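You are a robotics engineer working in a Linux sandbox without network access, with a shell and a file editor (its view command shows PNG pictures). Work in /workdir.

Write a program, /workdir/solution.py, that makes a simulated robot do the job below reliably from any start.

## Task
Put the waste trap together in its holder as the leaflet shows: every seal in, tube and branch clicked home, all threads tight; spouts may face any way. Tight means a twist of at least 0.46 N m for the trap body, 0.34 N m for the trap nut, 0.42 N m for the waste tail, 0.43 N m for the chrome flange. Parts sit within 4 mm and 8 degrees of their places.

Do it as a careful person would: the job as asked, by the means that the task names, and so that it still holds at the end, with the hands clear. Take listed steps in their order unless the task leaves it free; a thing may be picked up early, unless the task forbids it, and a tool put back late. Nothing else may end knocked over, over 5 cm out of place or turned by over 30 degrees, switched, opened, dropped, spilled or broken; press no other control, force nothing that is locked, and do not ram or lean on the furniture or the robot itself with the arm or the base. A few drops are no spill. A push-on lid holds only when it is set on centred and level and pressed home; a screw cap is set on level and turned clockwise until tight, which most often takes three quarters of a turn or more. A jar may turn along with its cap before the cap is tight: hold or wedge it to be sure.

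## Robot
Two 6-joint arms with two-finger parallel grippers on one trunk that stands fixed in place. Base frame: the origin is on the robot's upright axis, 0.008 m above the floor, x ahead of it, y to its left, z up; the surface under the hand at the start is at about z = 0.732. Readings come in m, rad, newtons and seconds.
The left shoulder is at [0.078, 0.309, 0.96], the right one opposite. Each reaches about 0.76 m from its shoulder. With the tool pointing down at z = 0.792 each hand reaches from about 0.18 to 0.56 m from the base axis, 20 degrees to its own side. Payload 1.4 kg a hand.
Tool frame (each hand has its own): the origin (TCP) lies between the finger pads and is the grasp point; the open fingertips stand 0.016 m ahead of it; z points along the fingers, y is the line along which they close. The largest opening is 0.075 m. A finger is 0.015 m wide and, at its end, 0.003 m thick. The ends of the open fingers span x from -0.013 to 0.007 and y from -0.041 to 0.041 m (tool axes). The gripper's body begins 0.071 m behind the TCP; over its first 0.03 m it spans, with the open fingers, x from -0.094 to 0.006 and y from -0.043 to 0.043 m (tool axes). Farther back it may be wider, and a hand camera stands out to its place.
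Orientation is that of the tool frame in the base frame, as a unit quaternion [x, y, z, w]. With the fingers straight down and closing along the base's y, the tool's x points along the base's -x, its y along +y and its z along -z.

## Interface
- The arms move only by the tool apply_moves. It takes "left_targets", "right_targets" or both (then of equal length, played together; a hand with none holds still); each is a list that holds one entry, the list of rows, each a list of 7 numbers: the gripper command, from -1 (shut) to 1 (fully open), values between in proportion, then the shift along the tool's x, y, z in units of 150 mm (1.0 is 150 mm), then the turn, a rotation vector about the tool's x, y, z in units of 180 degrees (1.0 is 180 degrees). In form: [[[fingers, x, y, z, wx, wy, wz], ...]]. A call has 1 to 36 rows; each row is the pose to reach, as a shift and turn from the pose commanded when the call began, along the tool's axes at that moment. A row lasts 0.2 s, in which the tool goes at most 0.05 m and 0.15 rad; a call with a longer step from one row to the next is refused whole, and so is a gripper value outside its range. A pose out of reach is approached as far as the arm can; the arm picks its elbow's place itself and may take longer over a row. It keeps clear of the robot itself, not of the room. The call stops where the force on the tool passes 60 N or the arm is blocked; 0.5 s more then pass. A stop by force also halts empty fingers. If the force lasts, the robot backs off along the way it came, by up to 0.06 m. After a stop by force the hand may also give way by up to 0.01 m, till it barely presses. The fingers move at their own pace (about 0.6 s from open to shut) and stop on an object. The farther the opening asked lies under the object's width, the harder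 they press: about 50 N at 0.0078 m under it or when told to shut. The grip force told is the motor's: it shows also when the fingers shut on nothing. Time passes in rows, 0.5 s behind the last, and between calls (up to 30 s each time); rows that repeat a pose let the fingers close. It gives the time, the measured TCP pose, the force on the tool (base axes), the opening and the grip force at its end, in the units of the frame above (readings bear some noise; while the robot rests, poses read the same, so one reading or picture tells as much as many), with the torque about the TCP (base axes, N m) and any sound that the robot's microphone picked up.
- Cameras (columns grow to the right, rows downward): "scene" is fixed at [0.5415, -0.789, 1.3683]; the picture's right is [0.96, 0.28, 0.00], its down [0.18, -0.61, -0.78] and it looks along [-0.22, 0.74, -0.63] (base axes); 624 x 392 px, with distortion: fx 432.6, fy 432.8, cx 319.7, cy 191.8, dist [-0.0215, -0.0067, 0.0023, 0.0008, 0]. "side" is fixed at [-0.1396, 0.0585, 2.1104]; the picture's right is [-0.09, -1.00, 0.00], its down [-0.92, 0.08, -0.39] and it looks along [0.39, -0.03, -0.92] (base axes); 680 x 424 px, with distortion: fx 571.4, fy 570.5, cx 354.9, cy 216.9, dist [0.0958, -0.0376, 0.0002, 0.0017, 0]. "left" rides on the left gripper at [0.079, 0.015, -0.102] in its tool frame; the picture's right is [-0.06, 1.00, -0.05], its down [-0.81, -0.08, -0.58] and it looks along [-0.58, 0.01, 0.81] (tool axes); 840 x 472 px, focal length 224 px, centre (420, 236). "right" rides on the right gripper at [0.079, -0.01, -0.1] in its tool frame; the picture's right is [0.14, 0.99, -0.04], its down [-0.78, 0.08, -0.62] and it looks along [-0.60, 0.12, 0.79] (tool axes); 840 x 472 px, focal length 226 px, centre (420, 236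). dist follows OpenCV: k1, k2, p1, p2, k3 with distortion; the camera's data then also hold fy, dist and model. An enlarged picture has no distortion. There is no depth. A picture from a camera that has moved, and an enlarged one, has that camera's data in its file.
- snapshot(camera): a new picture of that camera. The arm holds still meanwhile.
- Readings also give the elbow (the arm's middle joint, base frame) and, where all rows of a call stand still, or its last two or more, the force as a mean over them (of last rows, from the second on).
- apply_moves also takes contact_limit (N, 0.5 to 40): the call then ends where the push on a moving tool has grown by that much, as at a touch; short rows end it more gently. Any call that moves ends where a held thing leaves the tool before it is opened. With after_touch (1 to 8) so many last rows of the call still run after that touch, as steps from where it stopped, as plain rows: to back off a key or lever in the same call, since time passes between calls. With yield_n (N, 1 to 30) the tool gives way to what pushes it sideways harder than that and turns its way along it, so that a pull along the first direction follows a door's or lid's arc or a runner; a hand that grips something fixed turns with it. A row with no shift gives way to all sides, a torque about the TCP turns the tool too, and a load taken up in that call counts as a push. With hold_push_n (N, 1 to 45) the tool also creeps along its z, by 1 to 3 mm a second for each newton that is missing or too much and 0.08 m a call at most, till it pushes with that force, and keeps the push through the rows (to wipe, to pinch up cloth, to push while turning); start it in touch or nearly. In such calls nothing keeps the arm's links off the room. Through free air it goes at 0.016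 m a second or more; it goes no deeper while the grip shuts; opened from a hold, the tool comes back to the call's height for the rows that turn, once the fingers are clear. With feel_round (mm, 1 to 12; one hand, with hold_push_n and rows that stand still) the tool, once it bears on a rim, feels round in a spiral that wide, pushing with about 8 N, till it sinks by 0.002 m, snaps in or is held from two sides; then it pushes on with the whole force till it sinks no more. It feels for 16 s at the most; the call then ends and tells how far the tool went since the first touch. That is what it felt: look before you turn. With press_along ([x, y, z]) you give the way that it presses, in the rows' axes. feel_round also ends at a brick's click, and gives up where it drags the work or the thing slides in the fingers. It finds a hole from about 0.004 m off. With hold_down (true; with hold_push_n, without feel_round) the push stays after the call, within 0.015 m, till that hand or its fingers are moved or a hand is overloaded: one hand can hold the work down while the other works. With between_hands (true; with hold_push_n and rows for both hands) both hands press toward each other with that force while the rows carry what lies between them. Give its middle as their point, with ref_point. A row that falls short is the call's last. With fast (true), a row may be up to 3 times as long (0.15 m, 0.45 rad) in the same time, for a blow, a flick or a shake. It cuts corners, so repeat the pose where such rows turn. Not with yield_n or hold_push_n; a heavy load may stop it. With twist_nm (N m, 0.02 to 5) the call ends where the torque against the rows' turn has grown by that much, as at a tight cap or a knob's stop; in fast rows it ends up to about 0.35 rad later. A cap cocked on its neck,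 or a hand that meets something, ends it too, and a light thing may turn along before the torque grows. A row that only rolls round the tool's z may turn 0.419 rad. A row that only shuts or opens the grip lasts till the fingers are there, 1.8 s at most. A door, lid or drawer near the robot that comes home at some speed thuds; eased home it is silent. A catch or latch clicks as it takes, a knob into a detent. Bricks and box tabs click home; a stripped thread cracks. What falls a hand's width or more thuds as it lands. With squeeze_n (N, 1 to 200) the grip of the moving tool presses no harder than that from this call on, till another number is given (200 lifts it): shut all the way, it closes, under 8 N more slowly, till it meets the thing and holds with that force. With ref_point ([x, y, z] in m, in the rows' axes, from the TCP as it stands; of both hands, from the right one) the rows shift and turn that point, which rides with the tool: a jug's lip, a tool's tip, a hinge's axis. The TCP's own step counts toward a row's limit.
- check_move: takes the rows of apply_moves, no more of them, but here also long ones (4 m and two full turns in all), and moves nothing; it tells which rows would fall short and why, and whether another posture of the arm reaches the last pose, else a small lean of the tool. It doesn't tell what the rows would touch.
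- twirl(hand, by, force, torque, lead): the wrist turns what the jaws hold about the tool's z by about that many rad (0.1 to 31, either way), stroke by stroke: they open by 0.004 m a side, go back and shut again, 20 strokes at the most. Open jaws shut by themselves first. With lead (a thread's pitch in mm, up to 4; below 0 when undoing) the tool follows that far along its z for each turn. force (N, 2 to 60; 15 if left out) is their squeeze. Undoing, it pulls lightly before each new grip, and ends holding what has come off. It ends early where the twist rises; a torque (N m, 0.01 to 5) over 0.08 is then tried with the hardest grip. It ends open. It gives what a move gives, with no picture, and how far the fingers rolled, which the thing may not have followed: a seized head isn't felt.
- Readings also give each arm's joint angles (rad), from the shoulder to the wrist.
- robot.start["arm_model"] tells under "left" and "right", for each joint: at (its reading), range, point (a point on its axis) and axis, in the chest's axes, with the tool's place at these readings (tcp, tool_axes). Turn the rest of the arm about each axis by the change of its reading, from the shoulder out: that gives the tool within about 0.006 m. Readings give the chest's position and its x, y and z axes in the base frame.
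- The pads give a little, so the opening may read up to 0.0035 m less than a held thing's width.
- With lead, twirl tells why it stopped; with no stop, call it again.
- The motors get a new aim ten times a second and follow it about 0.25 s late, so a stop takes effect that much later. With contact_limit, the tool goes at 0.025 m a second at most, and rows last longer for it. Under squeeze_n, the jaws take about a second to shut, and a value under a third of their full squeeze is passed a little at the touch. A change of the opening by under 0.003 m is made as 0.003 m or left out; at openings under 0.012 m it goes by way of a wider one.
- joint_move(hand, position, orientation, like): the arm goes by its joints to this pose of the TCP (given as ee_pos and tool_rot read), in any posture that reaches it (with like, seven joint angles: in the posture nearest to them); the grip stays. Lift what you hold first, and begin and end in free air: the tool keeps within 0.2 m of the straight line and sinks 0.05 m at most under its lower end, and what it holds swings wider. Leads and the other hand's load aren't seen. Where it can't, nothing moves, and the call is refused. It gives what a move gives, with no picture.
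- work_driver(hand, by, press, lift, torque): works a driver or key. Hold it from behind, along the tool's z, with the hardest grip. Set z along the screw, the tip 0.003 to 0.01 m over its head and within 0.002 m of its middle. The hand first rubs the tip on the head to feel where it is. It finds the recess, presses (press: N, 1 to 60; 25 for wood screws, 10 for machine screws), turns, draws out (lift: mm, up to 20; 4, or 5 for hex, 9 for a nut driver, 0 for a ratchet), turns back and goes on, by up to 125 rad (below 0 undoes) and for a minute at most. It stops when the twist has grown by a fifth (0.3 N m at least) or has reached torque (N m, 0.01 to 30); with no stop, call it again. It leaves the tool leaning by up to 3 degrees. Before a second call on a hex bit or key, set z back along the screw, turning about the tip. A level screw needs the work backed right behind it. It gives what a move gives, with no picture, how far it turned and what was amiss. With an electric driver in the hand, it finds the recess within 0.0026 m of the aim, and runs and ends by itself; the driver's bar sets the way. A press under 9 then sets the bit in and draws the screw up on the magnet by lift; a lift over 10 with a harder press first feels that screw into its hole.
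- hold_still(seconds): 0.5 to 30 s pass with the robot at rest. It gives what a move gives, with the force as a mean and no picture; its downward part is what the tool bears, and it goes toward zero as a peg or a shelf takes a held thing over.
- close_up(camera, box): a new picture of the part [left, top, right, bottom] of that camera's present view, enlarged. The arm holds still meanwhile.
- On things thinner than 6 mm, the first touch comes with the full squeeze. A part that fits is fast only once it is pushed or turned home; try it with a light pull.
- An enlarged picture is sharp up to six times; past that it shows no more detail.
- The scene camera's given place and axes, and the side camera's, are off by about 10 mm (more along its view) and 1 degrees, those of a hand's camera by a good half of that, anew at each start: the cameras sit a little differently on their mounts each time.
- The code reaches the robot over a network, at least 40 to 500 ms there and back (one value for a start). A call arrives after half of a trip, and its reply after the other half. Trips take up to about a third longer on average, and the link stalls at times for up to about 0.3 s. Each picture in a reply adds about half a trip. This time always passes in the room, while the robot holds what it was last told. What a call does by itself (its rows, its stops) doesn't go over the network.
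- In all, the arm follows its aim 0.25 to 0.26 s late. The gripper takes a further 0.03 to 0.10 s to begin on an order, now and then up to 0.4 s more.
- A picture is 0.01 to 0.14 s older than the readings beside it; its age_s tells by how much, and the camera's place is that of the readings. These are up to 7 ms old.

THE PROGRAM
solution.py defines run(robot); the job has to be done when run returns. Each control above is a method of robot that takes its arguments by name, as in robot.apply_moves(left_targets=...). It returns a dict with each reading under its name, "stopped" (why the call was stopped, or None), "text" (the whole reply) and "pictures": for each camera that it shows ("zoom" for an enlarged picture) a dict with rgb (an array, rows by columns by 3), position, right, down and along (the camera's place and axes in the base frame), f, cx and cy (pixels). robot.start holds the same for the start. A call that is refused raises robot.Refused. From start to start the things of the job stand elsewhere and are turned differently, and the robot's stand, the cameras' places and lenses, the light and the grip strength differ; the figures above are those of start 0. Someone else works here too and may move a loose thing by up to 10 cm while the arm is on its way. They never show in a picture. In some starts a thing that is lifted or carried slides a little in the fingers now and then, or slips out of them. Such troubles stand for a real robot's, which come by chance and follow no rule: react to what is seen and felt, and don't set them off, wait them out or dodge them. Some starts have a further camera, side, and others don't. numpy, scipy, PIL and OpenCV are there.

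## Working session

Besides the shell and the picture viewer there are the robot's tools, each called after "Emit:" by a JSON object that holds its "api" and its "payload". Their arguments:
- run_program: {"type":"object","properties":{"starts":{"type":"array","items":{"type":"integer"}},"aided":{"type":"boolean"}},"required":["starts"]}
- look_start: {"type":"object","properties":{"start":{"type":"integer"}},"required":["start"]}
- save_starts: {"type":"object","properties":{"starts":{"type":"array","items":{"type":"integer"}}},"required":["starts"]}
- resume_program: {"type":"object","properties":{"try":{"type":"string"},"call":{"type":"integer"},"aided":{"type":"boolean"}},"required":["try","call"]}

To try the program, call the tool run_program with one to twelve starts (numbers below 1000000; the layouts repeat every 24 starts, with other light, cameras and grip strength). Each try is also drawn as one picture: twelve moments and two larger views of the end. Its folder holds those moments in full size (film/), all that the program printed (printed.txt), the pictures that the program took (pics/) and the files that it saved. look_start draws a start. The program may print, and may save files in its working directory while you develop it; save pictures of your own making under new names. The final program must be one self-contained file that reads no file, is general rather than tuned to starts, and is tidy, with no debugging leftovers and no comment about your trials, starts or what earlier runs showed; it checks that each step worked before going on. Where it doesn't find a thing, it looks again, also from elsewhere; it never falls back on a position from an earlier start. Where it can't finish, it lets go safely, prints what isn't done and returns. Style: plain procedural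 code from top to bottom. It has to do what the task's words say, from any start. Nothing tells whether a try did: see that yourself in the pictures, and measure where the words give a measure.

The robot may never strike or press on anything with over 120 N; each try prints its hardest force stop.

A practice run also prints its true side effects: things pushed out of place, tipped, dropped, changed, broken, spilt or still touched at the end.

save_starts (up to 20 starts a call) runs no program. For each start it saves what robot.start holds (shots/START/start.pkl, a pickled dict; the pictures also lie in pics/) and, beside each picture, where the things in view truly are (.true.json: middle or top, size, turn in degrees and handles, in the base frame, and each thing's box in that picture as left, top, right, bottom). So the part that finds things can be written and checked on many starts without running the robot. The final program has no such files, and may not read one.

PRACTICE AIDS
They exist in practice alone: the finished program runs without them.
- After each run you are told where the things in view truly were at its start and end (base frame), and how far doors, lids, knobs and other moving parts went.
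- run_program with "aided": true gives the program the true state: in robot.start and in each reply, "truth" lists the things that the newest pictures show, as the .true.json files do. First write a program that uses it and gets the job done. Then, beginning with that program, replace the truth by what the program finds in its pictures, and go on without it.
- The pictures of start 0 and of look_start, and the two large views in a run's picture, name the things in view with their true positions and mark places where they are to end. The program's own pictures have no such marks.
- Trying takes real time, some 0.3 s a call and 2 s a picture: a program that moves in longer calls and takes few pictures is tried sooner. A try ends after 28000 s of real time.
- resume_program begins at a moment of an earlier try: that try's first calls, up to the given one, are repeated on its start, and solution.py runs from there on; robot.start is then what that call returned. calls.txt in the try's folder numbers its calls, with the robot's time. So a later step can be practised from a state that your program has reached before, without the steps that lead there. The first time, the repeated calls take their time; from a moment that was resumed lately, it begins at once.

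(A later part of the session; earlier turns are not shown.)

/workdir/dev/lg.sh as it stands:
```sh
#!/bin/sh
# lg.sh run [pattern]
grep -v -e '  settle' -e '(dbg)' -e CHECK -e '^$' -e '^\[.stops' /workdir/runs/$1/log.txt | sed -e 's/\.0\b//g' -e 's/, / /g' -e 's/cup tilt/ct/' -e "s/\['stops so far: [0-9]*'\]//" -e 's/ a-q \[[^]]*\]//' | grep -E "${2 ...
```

```bash
cd /workdir
for s in 44 32 43 25 27 37 23 6 18 21 33 10; do [ -f runs/041_start$s/sv.pkl ] && cp runs/041_start$s/sv.pkl dev/sv/$s.pkl; echo "== $s"; sh dev/lg.sh 041_start$s 'ERR|CRASH|blocked|lacking ..[a-z]' 110 | sed -e 's/ERR Mishap: the//' | uniq -f1 -c | sed -e 's/^ *//' | head -9; done
```

```text
== 44
1 #132  trap body is not where it was.
1 #561  trap does not stand where it did.
1 #570  orange sink seal is not where it was.
6 #592  trap does not stand where it did.
1 #707 ERR Stopped: the orange sink seal could not be fitted. Not done: orange sink seal chrome flange basin sto
== 32
2 #499  waste tail does not get tight.
1 #542 ERR Stopped: the waste tail could not be fitted. Not done: waste tail overflow collar orange sink seal ch
== 43
1 #685  grasp missed the chrome flange.
7 #690  chrome flange is not where it was.
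1 #786 ERR Stopped: the chrome flange could not be fitted. Not done: chrome flange basin stopper.
== 25
1 #375  blue washer slipped out of the fingers.
1 #685 TEXT stopped in row 16 (right hand): the arm was blocked; the commanded pose is now the measured one
1 #688 ERR The trap is put together.
== 27
1 #718 TEXT stopped in row 17 (left hand): the arm was blocked; the commanded pose is now the measured one
1 #721 ERR The trap is put together.
== 37
1 #177  dip tube is not where it was.
1 #415  blue washer slipped out of the fingers.
1 #432  grasp missed the blue washer.
1 #541  overflow collar slipped out of the fingers.
1 #691 TEXT stopped in row 15 (left hand): the arm was blocked; the commanded pose is now the measured one
1 #694 ERR The trap is put together.
== 23
2 #254  grasp missed the red pipe seal.
1 #485 TEXT stopped in row 12 (right hand): the arm was blocked; the commanded pose is now the measured one
1 #742 TEXT stopped in row 16 (left hand): the arm was blocked; the commanded pose is now the measured one
1 #745 ERR The trap is put together.
== 6
1 #12  grasp missed the black cup seal.
1 #568 ERR The trap is put together.
== 18
1 #560 ERR The trap is put together.
== 21
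1 #508  basin stopper does not sit in its place.
1 #524 ERR The trap is put together.
== 33
1 #242  red pipe seal is not where it was.
1 #414  yellow slip ring would not start on the dip tube.
1 #846 TEXT stopped in row 14 (left hand): the arm was blocked; the commanded pose is now the measured one
1 #849 ERR The trap is put together.
== 10
1 #649 TEXT stopped in row 15 (left hand): the arm was blocked; the commanded pose is now the measured one
1 #652 ERR The trap is put together.
```

```bash
cd /workdir && wc -l src/*.py dev/*.py && cat dev/mk.sh dev/lg.sh
```

```text
    92 src/a_kin.py
   257 src/b_arm.py
    61 src/d_shape.py
   254 src/e_fit.py
   113 src/f_cal.py
   246 src/g_find.py
   267 src/h_plan.py
    81 src/i_survey.py
   283 src/j_work.py
   419 src/k_fit.py
    18 src/z_main.py
    38 dev/an1.py
    19 dev/an2.py
     8 dev/an3.py
    11 dev/an4.py
     7 dev/an5.py
    29 dev/ba.py
    45 dev/ba2.py
    47 dev/base0.py
    94 dev/dbg.py
    18 dev/e1.py
     4 dev/e10.py
    22 dev/e11.py
    11 dev/e12.py
    12 dev/e13.py
    25 dev/e14.py
     9 dev/e15.py
    32 dev/e16.py
    22 dev/e17.py
    34 dev/e2.py
    39 dev/e3.py
    15 dev/e4.py
    27 dev/e5.py
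     4 dev/e6.py
    25 dev/e7.py
     4 dev/e8.py
    17 dev/e9.py
     6 dev/ed.py
    14 dev/f1.py
    18 dev/f2.py
    15 dev/f3.py
    43 dev/jb.py
    35 dev/kin.py
    50 dev/ld.py
    50 dev/mock.py
    10 dev/mont.py
    11 dev/ov.py
    42 dev/prof.py
     9 dev/r1.py
    22 dev/r2.py
    18 dev/r3.py
     6 dev/r4.py
     9 dev/raw.py
    39 dev/rb.py
    11 dev/sm.py
     6 dev/t1.py
    11 dev/t10.py
    10 dev/t11.py
     7 dev/t12.py
    24 dev/t13.py
    14 dev/t14.py
    12 dev/t15.py
     8 dev/t16.py
     8 dev/t17.py
    15 dev/t18.py
    21 dev/t19.py
    31 dev/t2.py
    13 dev/t20.py
    11 dev/t21.py
     9 dev/t22.py
     8 dev/t23.py
    21 dev/t24.py
    10 dev/t25.py
    14 dev/t26.py
    15 dev/t27.py
    10 dev/t28.py
    10 dev/t3.py
    12 dev/t4.py
    15 dev/t5.py
    12 dev/t6.py
    12 dev/t7.py
    11 dev/t8.py
    13 dev/t9.py
    10 dev/tab.py
     9 dev/tab2.py
    11 dev/tab3.py
     9 dev/tb.py
     9 dev/truth.py
    11 dev/x.py
    10 dev/x2.py
  3549 total
#!/bin/sh
# usage: mk.sh dev/eN.py  -> solution.py = src + debug hooks + experiment
cd /workdir; cat src/[a-z]_*.py dev/dbg.py "$@" > solution.py; python3 -m py_compile solution.py
#!/bin/sh
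# lg.sh run [pattern]
grep -v -e '  settle' -e '(dbg)' -e CHECK -e '^$' -e '^\[.stops' /workdir/runs/$1/log.txt | sed -e 's/\.0\b//g' -e 's/, / /g' -e 's/cup tilt/ct/' -e "s/\['stops so far: [0-9]*'\]//" -e 's/ a-q \[[^]]*\]//' | grep -E "${2:-.}" | cut -c1-${3:-130}
```

```bash
cd /workdir && cat src/a_*.py src/b_*.py src/d_*.py
```

```text
import cv2
import numpy as np
from scipy import ndimage
from scipy.optimize import linear_sum_assignment
from scipy.spatial.transform import Rotation

MM = 0.001
DEG = np.pi / 180
UP = np.array([0.0, 0.0, 1.0])
HANDS = ("left", "right")
SIDE = {"left": 1, "right": -1}
FULL_GAP = 0.075
PINCH = np.array([0.0, 0.0, 0.008])  # the spot between the pads through which a held part's axis runs

# Arm: swing, shoulder, elbow, wrist pitch, wrist yaw, roll (the same signs for both arms).
UPPER_ARM, FOREARM, ELBOW_KINK = 0.264, 0.2522, 0.2402
WRIST_LINK, HAND_LINK, HAND_OFFSET = 0.074, 0.1664, 0.044
JOINT_LOW = np.array([-2.0, -1.536, 0.45, -1.536, -1.536, -2.059])
JOINT_HIGH = np.array([2.0, 2.059, 3.054, 1.536, 1.536, 2.059])

# What the program knows: the robot, its last reply, the hands, the board and the parts.
world = {}


# ---------------------------------------------------------------- geometry

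def unit(v):
    return v / np.maximum(np.linalg.norm(v, axis=-1, keepdims=True), 1e-12)


def turn(vector):
    return Rotation.from_rotvec(vector).as_matrix()


def turn_vector(matrix):
    return Rotation.from_matrix(matrix).as_rotvec()


def heading(angle):
    return np.stack([np.cos(angle), np.sin(angle), 0.0 * angle], -1)


def tool_axes(azimuth, lean):
    """Tool axes with a level closing line; the fingers lean from straight down toward the azimuth."""
    azimuth, lean = np.broadcast_arrays(np.asarray(azimuth, float), np.asarray(lean, float))
    ahead, cos, sin = heading(azimuth), np.cos(lean)[..., None], np.sin(lean)[..., None]
    return np.stack([-cos * ahead - sin * UP, heading(azimuth + np.pi / 2), sin * ahead - cos * UP], -1)


def shoulder(hand):
    return np.array([0.06, 0.3 * SIDE[hand], 0.96])


def arm_at(hand, q):
    """Tool position, tool axes, and the shoulder, elbow, wrist and hand joints' places."""
    swing, lift, bend, pitch, yaw, roll = np.moveaxis(np.asarray(q, float), -1, 0)
    out, across = heading(swing), heading(swing + np.pi / 2)

    def direction(angle):
        return np.sin(angle)[..., None] * out + np.cos(angle)[..., None] * UP

    root = shoulder(hand) + 0.02 * out
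    elbow = root + UPPER_ARM * direction(lift)
    wrist = elbow + FOREARM * direction(lift + bend - ELBOW_KINK)
    link, level_x = direction(lift + bend + pitch), direction(lift + bend + pitch + np.pi / 2)
    knuckle = wrist + WRIST_LINK * link
    z = np.cos(yaw)[..., None] * link + np.sin(yaw)[..., None] * across
    x = np.cos(roll)[..., None] * level_x + np.sin(roll)[..., None] * np.cross(z, level_x)
    axes = np.stack([x, np.cross(z, x), z], -1)
    return knuckle + HAND_LINK * z + HAND_OFFSET * x, axes, np.stack([root, elbow, wrist, knuckle], -2)


def joints_for(hand, position, axes):
    x, z = axes[..., 0], axes[..., 2]
    knuckle = position - HAND_LINK * z - HAND_OFFSET * x - shoulder(hand)
    swing = np.arctan2(knuckle[..., 1], knuckle[..., 0])
    out, across = heading(swing), heading(swing + np.pi / 2)
    yaw = np.arcsin(np.clip((z * across).sum(-1), -1, 1))
    link = np.arctan2((z * out).sum(-1), z[..., 2])
    link = np.where(link < -np.pi / 4, link + 2 * np.pi, link)
    far = (knuckle * out).sum(-1) - 0.02 - WRIST_LINK * np.sin(link)
    high = knuckle[..., 2] - WRIST_LINK * np.cos(link)
    bend = np.arccos(np.clip((far ** 2 + high ** 2 - UPPER_ARM ** 2 - FOREARM ** 2) / (2 * UPPER_ARM * FOREARM), -1, 1))
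    lift = np.arctan2(far, high) - np.arctan2(FOREARM * np.sin(bend), UPPER_ARM + FOREARM * np.cos(bend))
    level_x = np.cos(link)[..., None] * out - np.sin(link)[..., None] * UP
    roll = np.arctan2((x * np.cross(z, level_x)).sum(-1), (x * level_x).sum(-1))
    return np.stack([swing, lift, bend + ELBOW_KINK, link - lift - bend - ELBOW_KINK, yaw, roll], -1)


def joint_room(q):
    """How far, in rad, the joint that is nearest to an end of its range is from it."""
    return np.minimum(q - JOINT_LOW, JOINT_HIGH - q).min(-1)


# ---------------------------------------------------------------- readings and motion

JOINT_STIFFNESS = np.array([80.0, 80.0, 80.0, 10.0, 10.0, 10.0])  # N m per rad by which the command leads a joint
JOINT_LAG = np.array([0.22, 0.78, 0.66, 0.44, 0.4, 0.42]) * DEG  # how far friction holds a joint back
JOINT_DROOP = np.array([0, 0.18, 0.2, 0, 0, 0]) * DEG
JOINT_PLAY = np.array([0.17, 0, 0, 0, 0, 0]) * DEG  # how far a link that gravity does not load trails its motor
JOINT_SAG = (0.5, 1.9, 2.1)  # degrees per metre of lever, for shoulder, elbow and wrist
FINE_JOINTS = [1, 3, 4]  # the joints that take small steps well
WIND_UP = 0.05  # the gears give by this share of the command's lead


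def call(control, **arguments):
    reply = getattr(world["robot"], control)(**arguments)
    if "time_s" in reply:
        world["reply"] = reply
        world["heard"] += "".join(line for line in reply["text"].splitlines() if line.startswith("heard"))
    return reply


def clicked():
    return "snap" in world["heard"] or "click" in world["heard"]


def reading(hand, name):
    return np.array(world["reply"][f"{hand}_{name}"], float)


def read_joints(hand):
    return joints_for(hand, reading(hand, "ee_pos"), Rotation.from_quat(reading(hand, "tool_rot")).as_matrix())


def trailing(hand):
    """How far the links are behind their motors."""
    return world[hand]["play"] + WIND_UP * (world[hand]["aim"] - read_joints(hand))


def joint_errors(hand, q, fit):
    """What the true joint angles have beyond the motors' readings: zero offsets and sag."""
    _, axes, (root, elbow, wrist, knuckle) = arm_at(hand, q)
    out, weight = heading(q[0]), knuckle + 0.06 * axes[:, 2]
    levers = np.array([0.0, (0.6 * elbow + 0.6 * wrist + weight - 2.2 * root) @ out,
                       (0.5 * wrist + weight - 1.5 * elbow) @ out, (weight - wrist) @ out, 0.0, 0.0])
    return DEG * (fit[:6] + levers * np.array([0.0, *fit[12:15], 0.0, 0.0]))


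def true_joints(hand):
    q = read_joints(hand) - trailing(hand)
    return q + joint_errors(hand, q, world[hand]["fit"])


def true_pose(hand):
    return arm_at(hand, true_joints(hand))[:2]


def motor_joints(hand, q):
    fit = world[hand]["fit"]
    return q - joint_errors(hand, q - joint_errors(hand, q, fit), fit)


def command(hand, waypoints, gap=None, grip=None, speed=1.0, rest=0, **options):
    """Lead the commanded joints through the waypoints, and return why the motion was stopped, if it was.

    The fingers go to the opening grip before the arm moves, or to the opening gap on the way.
    """
    state = world[hand]
    state["gap"] = next(opening for opening in (grip, gap, state["gap"]) if opening is not None)
    line = [state["aim"]] * (1 if grip is None else 2)
    for q in waypoints:
        q = np.clip(q + max(JOINT_LOW[2] - q[2], 0) * np.array([0, -0.5, 1, -0.5, 0, 0]), JOINT_LOW, JOINT_HIGH)
        positions, axes, _ = arm_at(hand, np.linspace(line[-1], q, 9))
        shift = np.linalg.norm(np.diff(positions, axis=0), axis=1).max()
        swing = np.linalg.norm(turn_vector(axes[1:] @ axes[:-1].transpose(0, 2, 1)), axis=1).max()
        steps = max(1, int(np.ceil(8 * max(shift / 0.045, swing / 0.14) / speed)))
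        line += list(np.linspace(line[-1], q, steps + 1)[1:])
    line = line[1:] + [line[-1]] * rest
    for first in range(0, len(line), 36):
        chunk = np.array(line[first:first + 36])
        origin, frame, _ = arm_at(hand, state["aim"])
        positions, axes, _ = arm_at(hand, chunk)
        rows = np.c_[np.full(len(chunk), 2 * state["gap"] / FULL_GAP - 1), (positions - origin) @ frame / 0.15,
                     turn_vector(frame.T @ axes) / np.pi]
        reply = call("apply_moves", **{f"{hand}_targets": [rows.tolist()]}, **options)
        for aim in chunk:
            lead = state["lead"] + aim - state["aim"]
            state.update(aim=aim, lead=np.clip(lead, -JOINT_LAG, JOINT_LAG))
            state["play"] = np.clip(state["play"] + lead - state["lead"], -JOINT_PLAY, JOINT_PLAY)
        for each in HANDS if reply["stopped"] else ():
            world[each].update(aim=read_joints(each), lead=0.0, stopped=True)
        check_hold(hand)
        if reply["stopped"]:
            return reply["stopped"]
    return None


def renew_command(hand):
    """After a stop the commanded pose is only roughly known. In free air, set it to the pose that is read."""
    q = read_joints(hand)
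    try:
        call("joint_move", hand=hand, position=reading(hand, "ee_pos").tolist(), orientation=reading(hand, "tool_rot").tolist(),
             like=reading(hand, "joint angles").tolist())
    except world["robot"].Refused:
        return
    world[hand].update(aim=q, lead=0.0, stopped=False)


def work_point(hand, q):
    """Where the held part's foot is, or else the spot between the fingertips."""
    position, axes, _ = arm_at(hand, q)
    return position + axes @ (world[hand]["load"]["foot"] if world[hand]["load"] else PINCH)


def jacobian(hand, q):
    """How the work point moves with each joint."""
    return (work_point(hand, q + 1e-5 * np.eye(6)) - work_point(hand, q)).T / 1e-5


def fine_step(hand, q, shift, joints=FINE_JOINTS):
    """The turns of some joints that shift the work point; two joints see to the level part of the shift only."""
    step = np.zeros(6)
    step[joints] = np.linalg.lstsq(jacobian(hand, q)[:len(joints), joints], shift[:len(joints)], rcond=0.1)[0]
    return step


def without_jerks(hand, waypoints):
    """Swing and elbow jerk when they are asked for a small step: leave such steps to shoulder and wrist."""
    path, now = np.array(waypoints), true_joints(hand)
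    for joint in np.eye(6)[[0, 2]]:
        spared = (path - now) * joint
        other = path - spared + [fine_step(hand, q, jacobian(hand, q) @ step) for q, step in zip(path, spared)]
        askew = np.linalg.norm(arm_at(hand, other)[1][..., 2] - arm_at(hand, path)[1][..., 2], axis=1).max()
        if askew < 1.5 * DEG and np.abs(work_point(hand, other) - work_point(hand, path)).max() < 0.5 * MM:
            path = other
    return path


def effort(hand, q, push, twist):
    """The lead with which the joints press down with a push (N) and turn clockwise with a twist (N m).

    The push is aimed a little outward, because the arm draws back as the work gives.
    """
    upright = turn_vector(arm_at(hand, q + 1e-5 * np.eye(6))[1] @ arm_at(hand, q)[1].T)[:, 2] / 1e-5
    force = 0.05 * max(push - 10, 0) * heading(q[0]) - push * UP
    return (force @ jacobian(hand, q) - twist * upright) / JOINT_STIFFNESS


def go(hand, waypoints, push=0.0, twist=0.0, **options):
    """Move through true joint angles, leading each joint by what its friction holds back."""
    path, last = [], read_joints(hand) - trailing(hand)
    way = np.clip((world[hand]["aim"] - last + JOINT_DROOP) / (JOINT_LAG + JOINT_PLAY), -1, 1)
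    for q, force, torque, _ in zip(without_jerks(hand, waypoints), *np.broadcast_arrays(push, twist, range(len(waypoints)))):
        motors = motor_joints(hand, q)
        way, last = np.clip(way + (motors - last) / (0.12 * DEG), -1, 1), motors
        path.append(motors + (JOINT_LAG + JOINT_PLAY) * way - JOINT_DROOP + effort(hand, q, force, torque))
    return command(hand, path, **options)


def miss(hand, q):
    """The way from the work point to where the true joint angles q would have it."""
    return work_point(hand, q) - work_point(hand, true_joints(hand))


def is_at(hand, q, sideways, upward):
    way = miss(hand, q)
    return np.hypot(*way[:2]) < sideways * MM and abs(way[2]) < upward * MM


def settle(hand, q, sideways=1.2, upward=1.6, tries=4):
    """Correct the command until the work point is within so many millimetres of where the joint angles q have it."""
    if not is_at(hand, q, 7, 9):
        go(hand, [q], speed=0.3)
    for _ in range(tries):
        if is_at(hand, q, sideways, upward):
            break
        joints = FINE_JOINTS[1:] if is_at(hand, q, np.inf, upward) else FINE_JOINTS
        step = np.clip(fine_step(hand, true_joints(hand), miss(hand, q), joints), -1.5 * DEG, 1.5 * DEG)
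        lead = world[hand]["aim"] - read_joints(hand) + JOINT_DROOP
        slack = np.clip(JOINT_LAG - lead * np.sign(step), 0, None) * np.sign(step)
        start = world[hand]["aim"] + slack * np.clip(np.abs(step) / (0.12 * DEG), 0, 1)
        if command(hand, [start + share * step for share in (0.4, 0.9)]):
            break


def rise(hand, height, **options):
    position, axes = true_pose(hand)
    for _ in range(3):
        start = true_pose(hand)[0]
        if not go(hand, [joints_for(hand, start + share * (position + height * UP - start), axes)
                         for share in (0.15, 0.5, 0.85, 1)], **options):
            break


def wake(robot):
    world.clear()
    world.update(robot=robot, reply=robot.start, heard="", fitted=["trap cup"], missing=set(), missed=[], unseen=0)
    world["washer on bar"] = True
    for hand in HANDS:
        model, picture = robot.start["arm_model"][hand], robot.start["pictures"][hand]
        axes = Rotation.from_matrix(np.transpose(model["tool_axes"])).as_matrix()
        position = np.add(model["tcp"], robot.start["chest position"])
        world[hand] = dict(aim=read_joints(hand), lead=0.0, play=0.0, gap=FULL_GAP, load=None, stopped=False,
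                           fit=np.r_[np.zeros(12), JOINT_SAG], lens=picture,
                           mount=(axes.T @ (picture["position"] - position), axes.T @ told_axes(picture)))


# ---------------------------------------------------------------- cameras

def told_axes(picture):
    return Rotation.from_matrix(np.transpose([picture["right"], picture["down"], picture["along"]])).as_matrix()


def camera_on(hand, q, fit):
    """Place and axes of a hand's camera at true joint angles."""
    position, axes, _ = arm_at(hand, q)
    place, frame = world[hand]["mount"]
    axes = axes @ turn(fit[9:12] * DEG)
    return position + axes @ (place + fit[6:9] * MM), axes @ frame


def locate_camera(view, fit=None):
    hand, q = view["hand"], view["motors"]
    fit = world[hand]["fit"] if fit is None else fit
    view["q"] = q + joint_errors(hand, q, fit)
    view["place"], view["axes"] = camera_on(hand, view["q"], fit)
    return view


def project(view, points):
    """Array coordinates (column, row) of points in a view."""
    seen = (points - view["place"]) @ view["axes"]
    return view["f"] * seen[..., :2] / np.maximum(seen[..., 2:], 1e-6) + view["centre"]


def rays(view, pixels):
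    flat = (np.asarray(pixels, float) - view["centre"]) / view["f"]
    return unit(np.concatenate([flat, np.ones_like(flat[..., :1])], -1)) @ view["axes"].T


def look(hand, around=None):
    """A picture of the hand's camera, enlarged on the points given."""
    if around is None:
        picture = call("snapshot", camera=hand)["pictures"][hand]
    else:
        lens = world[hand]["lens"]
        size = np.array(lens["rgb"].shape[1::-1])
        wide = locate_camera(dict(hand=hand, motors=read_joints(hand), f=lens["f"], centre=size / 2))
        pixels = np.clip(project(wide, np.reshape(around, (-1, 3))), 0, size)
        half = size / 2 * np.clip((np.ptp(pixels, axis=0) / size).max(), 1 / 6, 0.95)
        middle = np.clip((pixels.min(0) + pixels.max(0)) / 2, half, size - half)
        box = [int(round(v)) for v in (*(middle - half), *(middle + half))]
        picture = call("close_up", camera=hand, box=box)["pictures"]["zoom"]
    place, frame = world[hand]["mount"]
    axes = told_axes(picture) @ frame.T
    return locate_camera(dict(hand=hand, rgb=picture["rgb"], f=picture["f"], gap=float(reading(hand, "finger_gap")),
                              centre=np.array([picture["cx"], picture["cy"]]) - 0.5,
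                              motors=joints_for(hand, picture["position"] - axes @ place, axes) - trailing(hand)))


# ---------------------------------------------------------------- the parts

def ring(inner, outer, height):
    return [(inner, 0), (outer, 0), (outer, height), (inner, height)]


# Half sections of the parts, (radius, height) in mm.
SECTIONS = {
    "trap cup": [(0, 18), (29.5, 18), (29.5, 36.2), (25.1, 36.2), (25.1, 51), (24.05, 52), (21.5, 52), (21.5, 19), (0, 19)],
    "black cup seal": ring(26.2, 29.5, 4),
    "trap body": [(26.2, 0), (29.5, 0), (29.5, 14), (27.5, 14), (27.5, 45), (22.5, 50), (20.55, 50), (20.55, 64), (19.45, 65),
                  (17.45, 65), (16.4, 64), (16.4, 30)],
    "dip tube": [(13.05, 0), (15, 0), (16, 1), (16, 69), (15, 70), (13.05, 70)],
    "red pipe seal": ring(17, 20, 5),
    "yellow slip ring": ring(17, 20, 4),
    "trap nut": [(21.7, 0), (25.5, 0), (25.5, 22), (23.5, 24), (16.55, 24), (16.55, 20.8), (21.7, 20.8)],
    "hose branch": [(16.6, 0), (20.5, 0), (20.5, 37), (25.5, 37), (25.5, 40), (20.6, 40), (20.6, 54.8), (19.45, 56), (14.4, 56),
                    (14.4, 20)],
    "blue washer": ring(21.65, 25.5, 4),
    "waste tail": [(21.7, 0), (25.5, 0), (25.5, 18), (19.5, 18), (19.5, 41), (18.5, 42), (17.45, 42), (16.4, 41), (16.4, 14),
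                   (21.7, 14)],
    "overflow collar": ring(20.3, 25.5, 20),
    "orange sink seal": ring(20.55, 27, 6),
    "chrome flange": [(12.85, 0), (15.4, 0), (15.4, 20), (29, 20), (29, 26.5), (27.4, 28), (16, 28), (12.85, 24.9)],
    "basin stopper": [(0, 0), (11.4, 0), (11.4, 9.8), (19, 9.8), (19, 12.8), (16.5, 14.9), (7.5, 14.9), (7.5, 25.9),
                      (5.9, 27.5), (0, 27.5)],
}

# Spouts: height of the centre line, radius, reach from the part's axis.
SPOUTS = {"trap body": (30 * MM, 14 * MM, 52 * MM), "hose branch": (20 * MM, 10 * MM, 48 * MM),
          "overflow collar": (10 * MM, 7.5 * MM, 45 * MM)}
# The thin rings are laid out on wooden bars.
RINGS = ("black cup seal", "red pipe seal", "yellow slip ring", "blue washer", "orange sink seal")
BAR_HEIGHT = 8 * MM
# Tints (see tint) and their spreads; the parts not listed are white.
WHITE = (0, -0.03, 5.3), (0.15, 0.18, 0.55)
GREY = (0, 0, 4.9), (0.15, 0.18, 0.42)
BLACK = (-0.1, -0.08, 3.7), (0.36, 0.3, 0.55)
TINTS = {"black cup seal": BLACK, "basin stopper": BLACK, "dip tube": GREY, "overflow collar": GREY,
         "chrome flange": ((0, -0.05, 5.1), (0.22, 0.28, 0.9)), "red pipe seal": ((1.0, -0.3, 4.3), (0.33, 0.6, 0.6)),
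         "orange sink seal": ((0.5, -0.9, 5.05), (0.17, 0.7, 0.5)), "yellow slip ring": ((0.06, -0.8, 5.35), (0.13, 0.45, 0.5)),
         "blue washer": ((-0.65, 0.5, 4.8), (0.4, 0.25, 0.6)), "paper": ((0, -0.05, 5.45), (0.15, 0.18, 0.35)),
         "board": ((-0.7, -0.4, 4.6), (0.25, 0.3, 0.7))}
BOARD_HALF, BOARD_STEP = np.array([0.1725, 0.38]), 10 * MM
# In the leaflet's order: the part over or into whose rim each one goes, and how far under that rim its foot ends, in mm.
SEATS = {"black cup seal": ("trap cup", 16), "trap body": ("trap cup", 12.5), "dip tube": ("trap body", 26.5),
         "red pipe seal": ("dip tube", 43.5), "yellow slip ring": ("dip tube", 38.5), "trap nut": ("dip tube", 54),
         "hose branch": ("dip tube", 16), "blue washer": ("hose branch", 15.5), "waste tail": ("hose branch", 12),
         "overflow collar": ("waste tail", 23.7), "orange sink seal": ("waste tail", 3.7), "chrome flange": ("waste tail", 17.5),
         "basin stopper": ("chrome flange", 10)}
# The radius, in mm, at which each part meets that rim.
BORES = {"black cup seal": 26.2, "trap body": 26.2, "dip tube": 16, "red pipe seal": 17, "yellow slip ring": 17, "trap nut": 16.5,
         "hose branch": 16.6, "blue washer": 21.6, "waste tail": 21.6, "overflow collar": 20.3, "orange sink seal": 20.6,
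         "chrome flange": 15.4, "basin stopper": 11.4}
GOES_INSIDE = ("dip tube", "chrome flange", "basin stopper")
CLICKS = ("dip tube", "hose branch")
TIGHT = {"trap body": 0.46, "trap nut": 0.34, "waste tail": 0.42, "chrome flange": 0.43}
THREAD_LENGTH, THREAD_TURN = 6.5 * MM, 910 * DEG
MOUTHS = {"trap nut": 20.8 * MM}  # height of the edge that meets the rim, where this is not the foot
```

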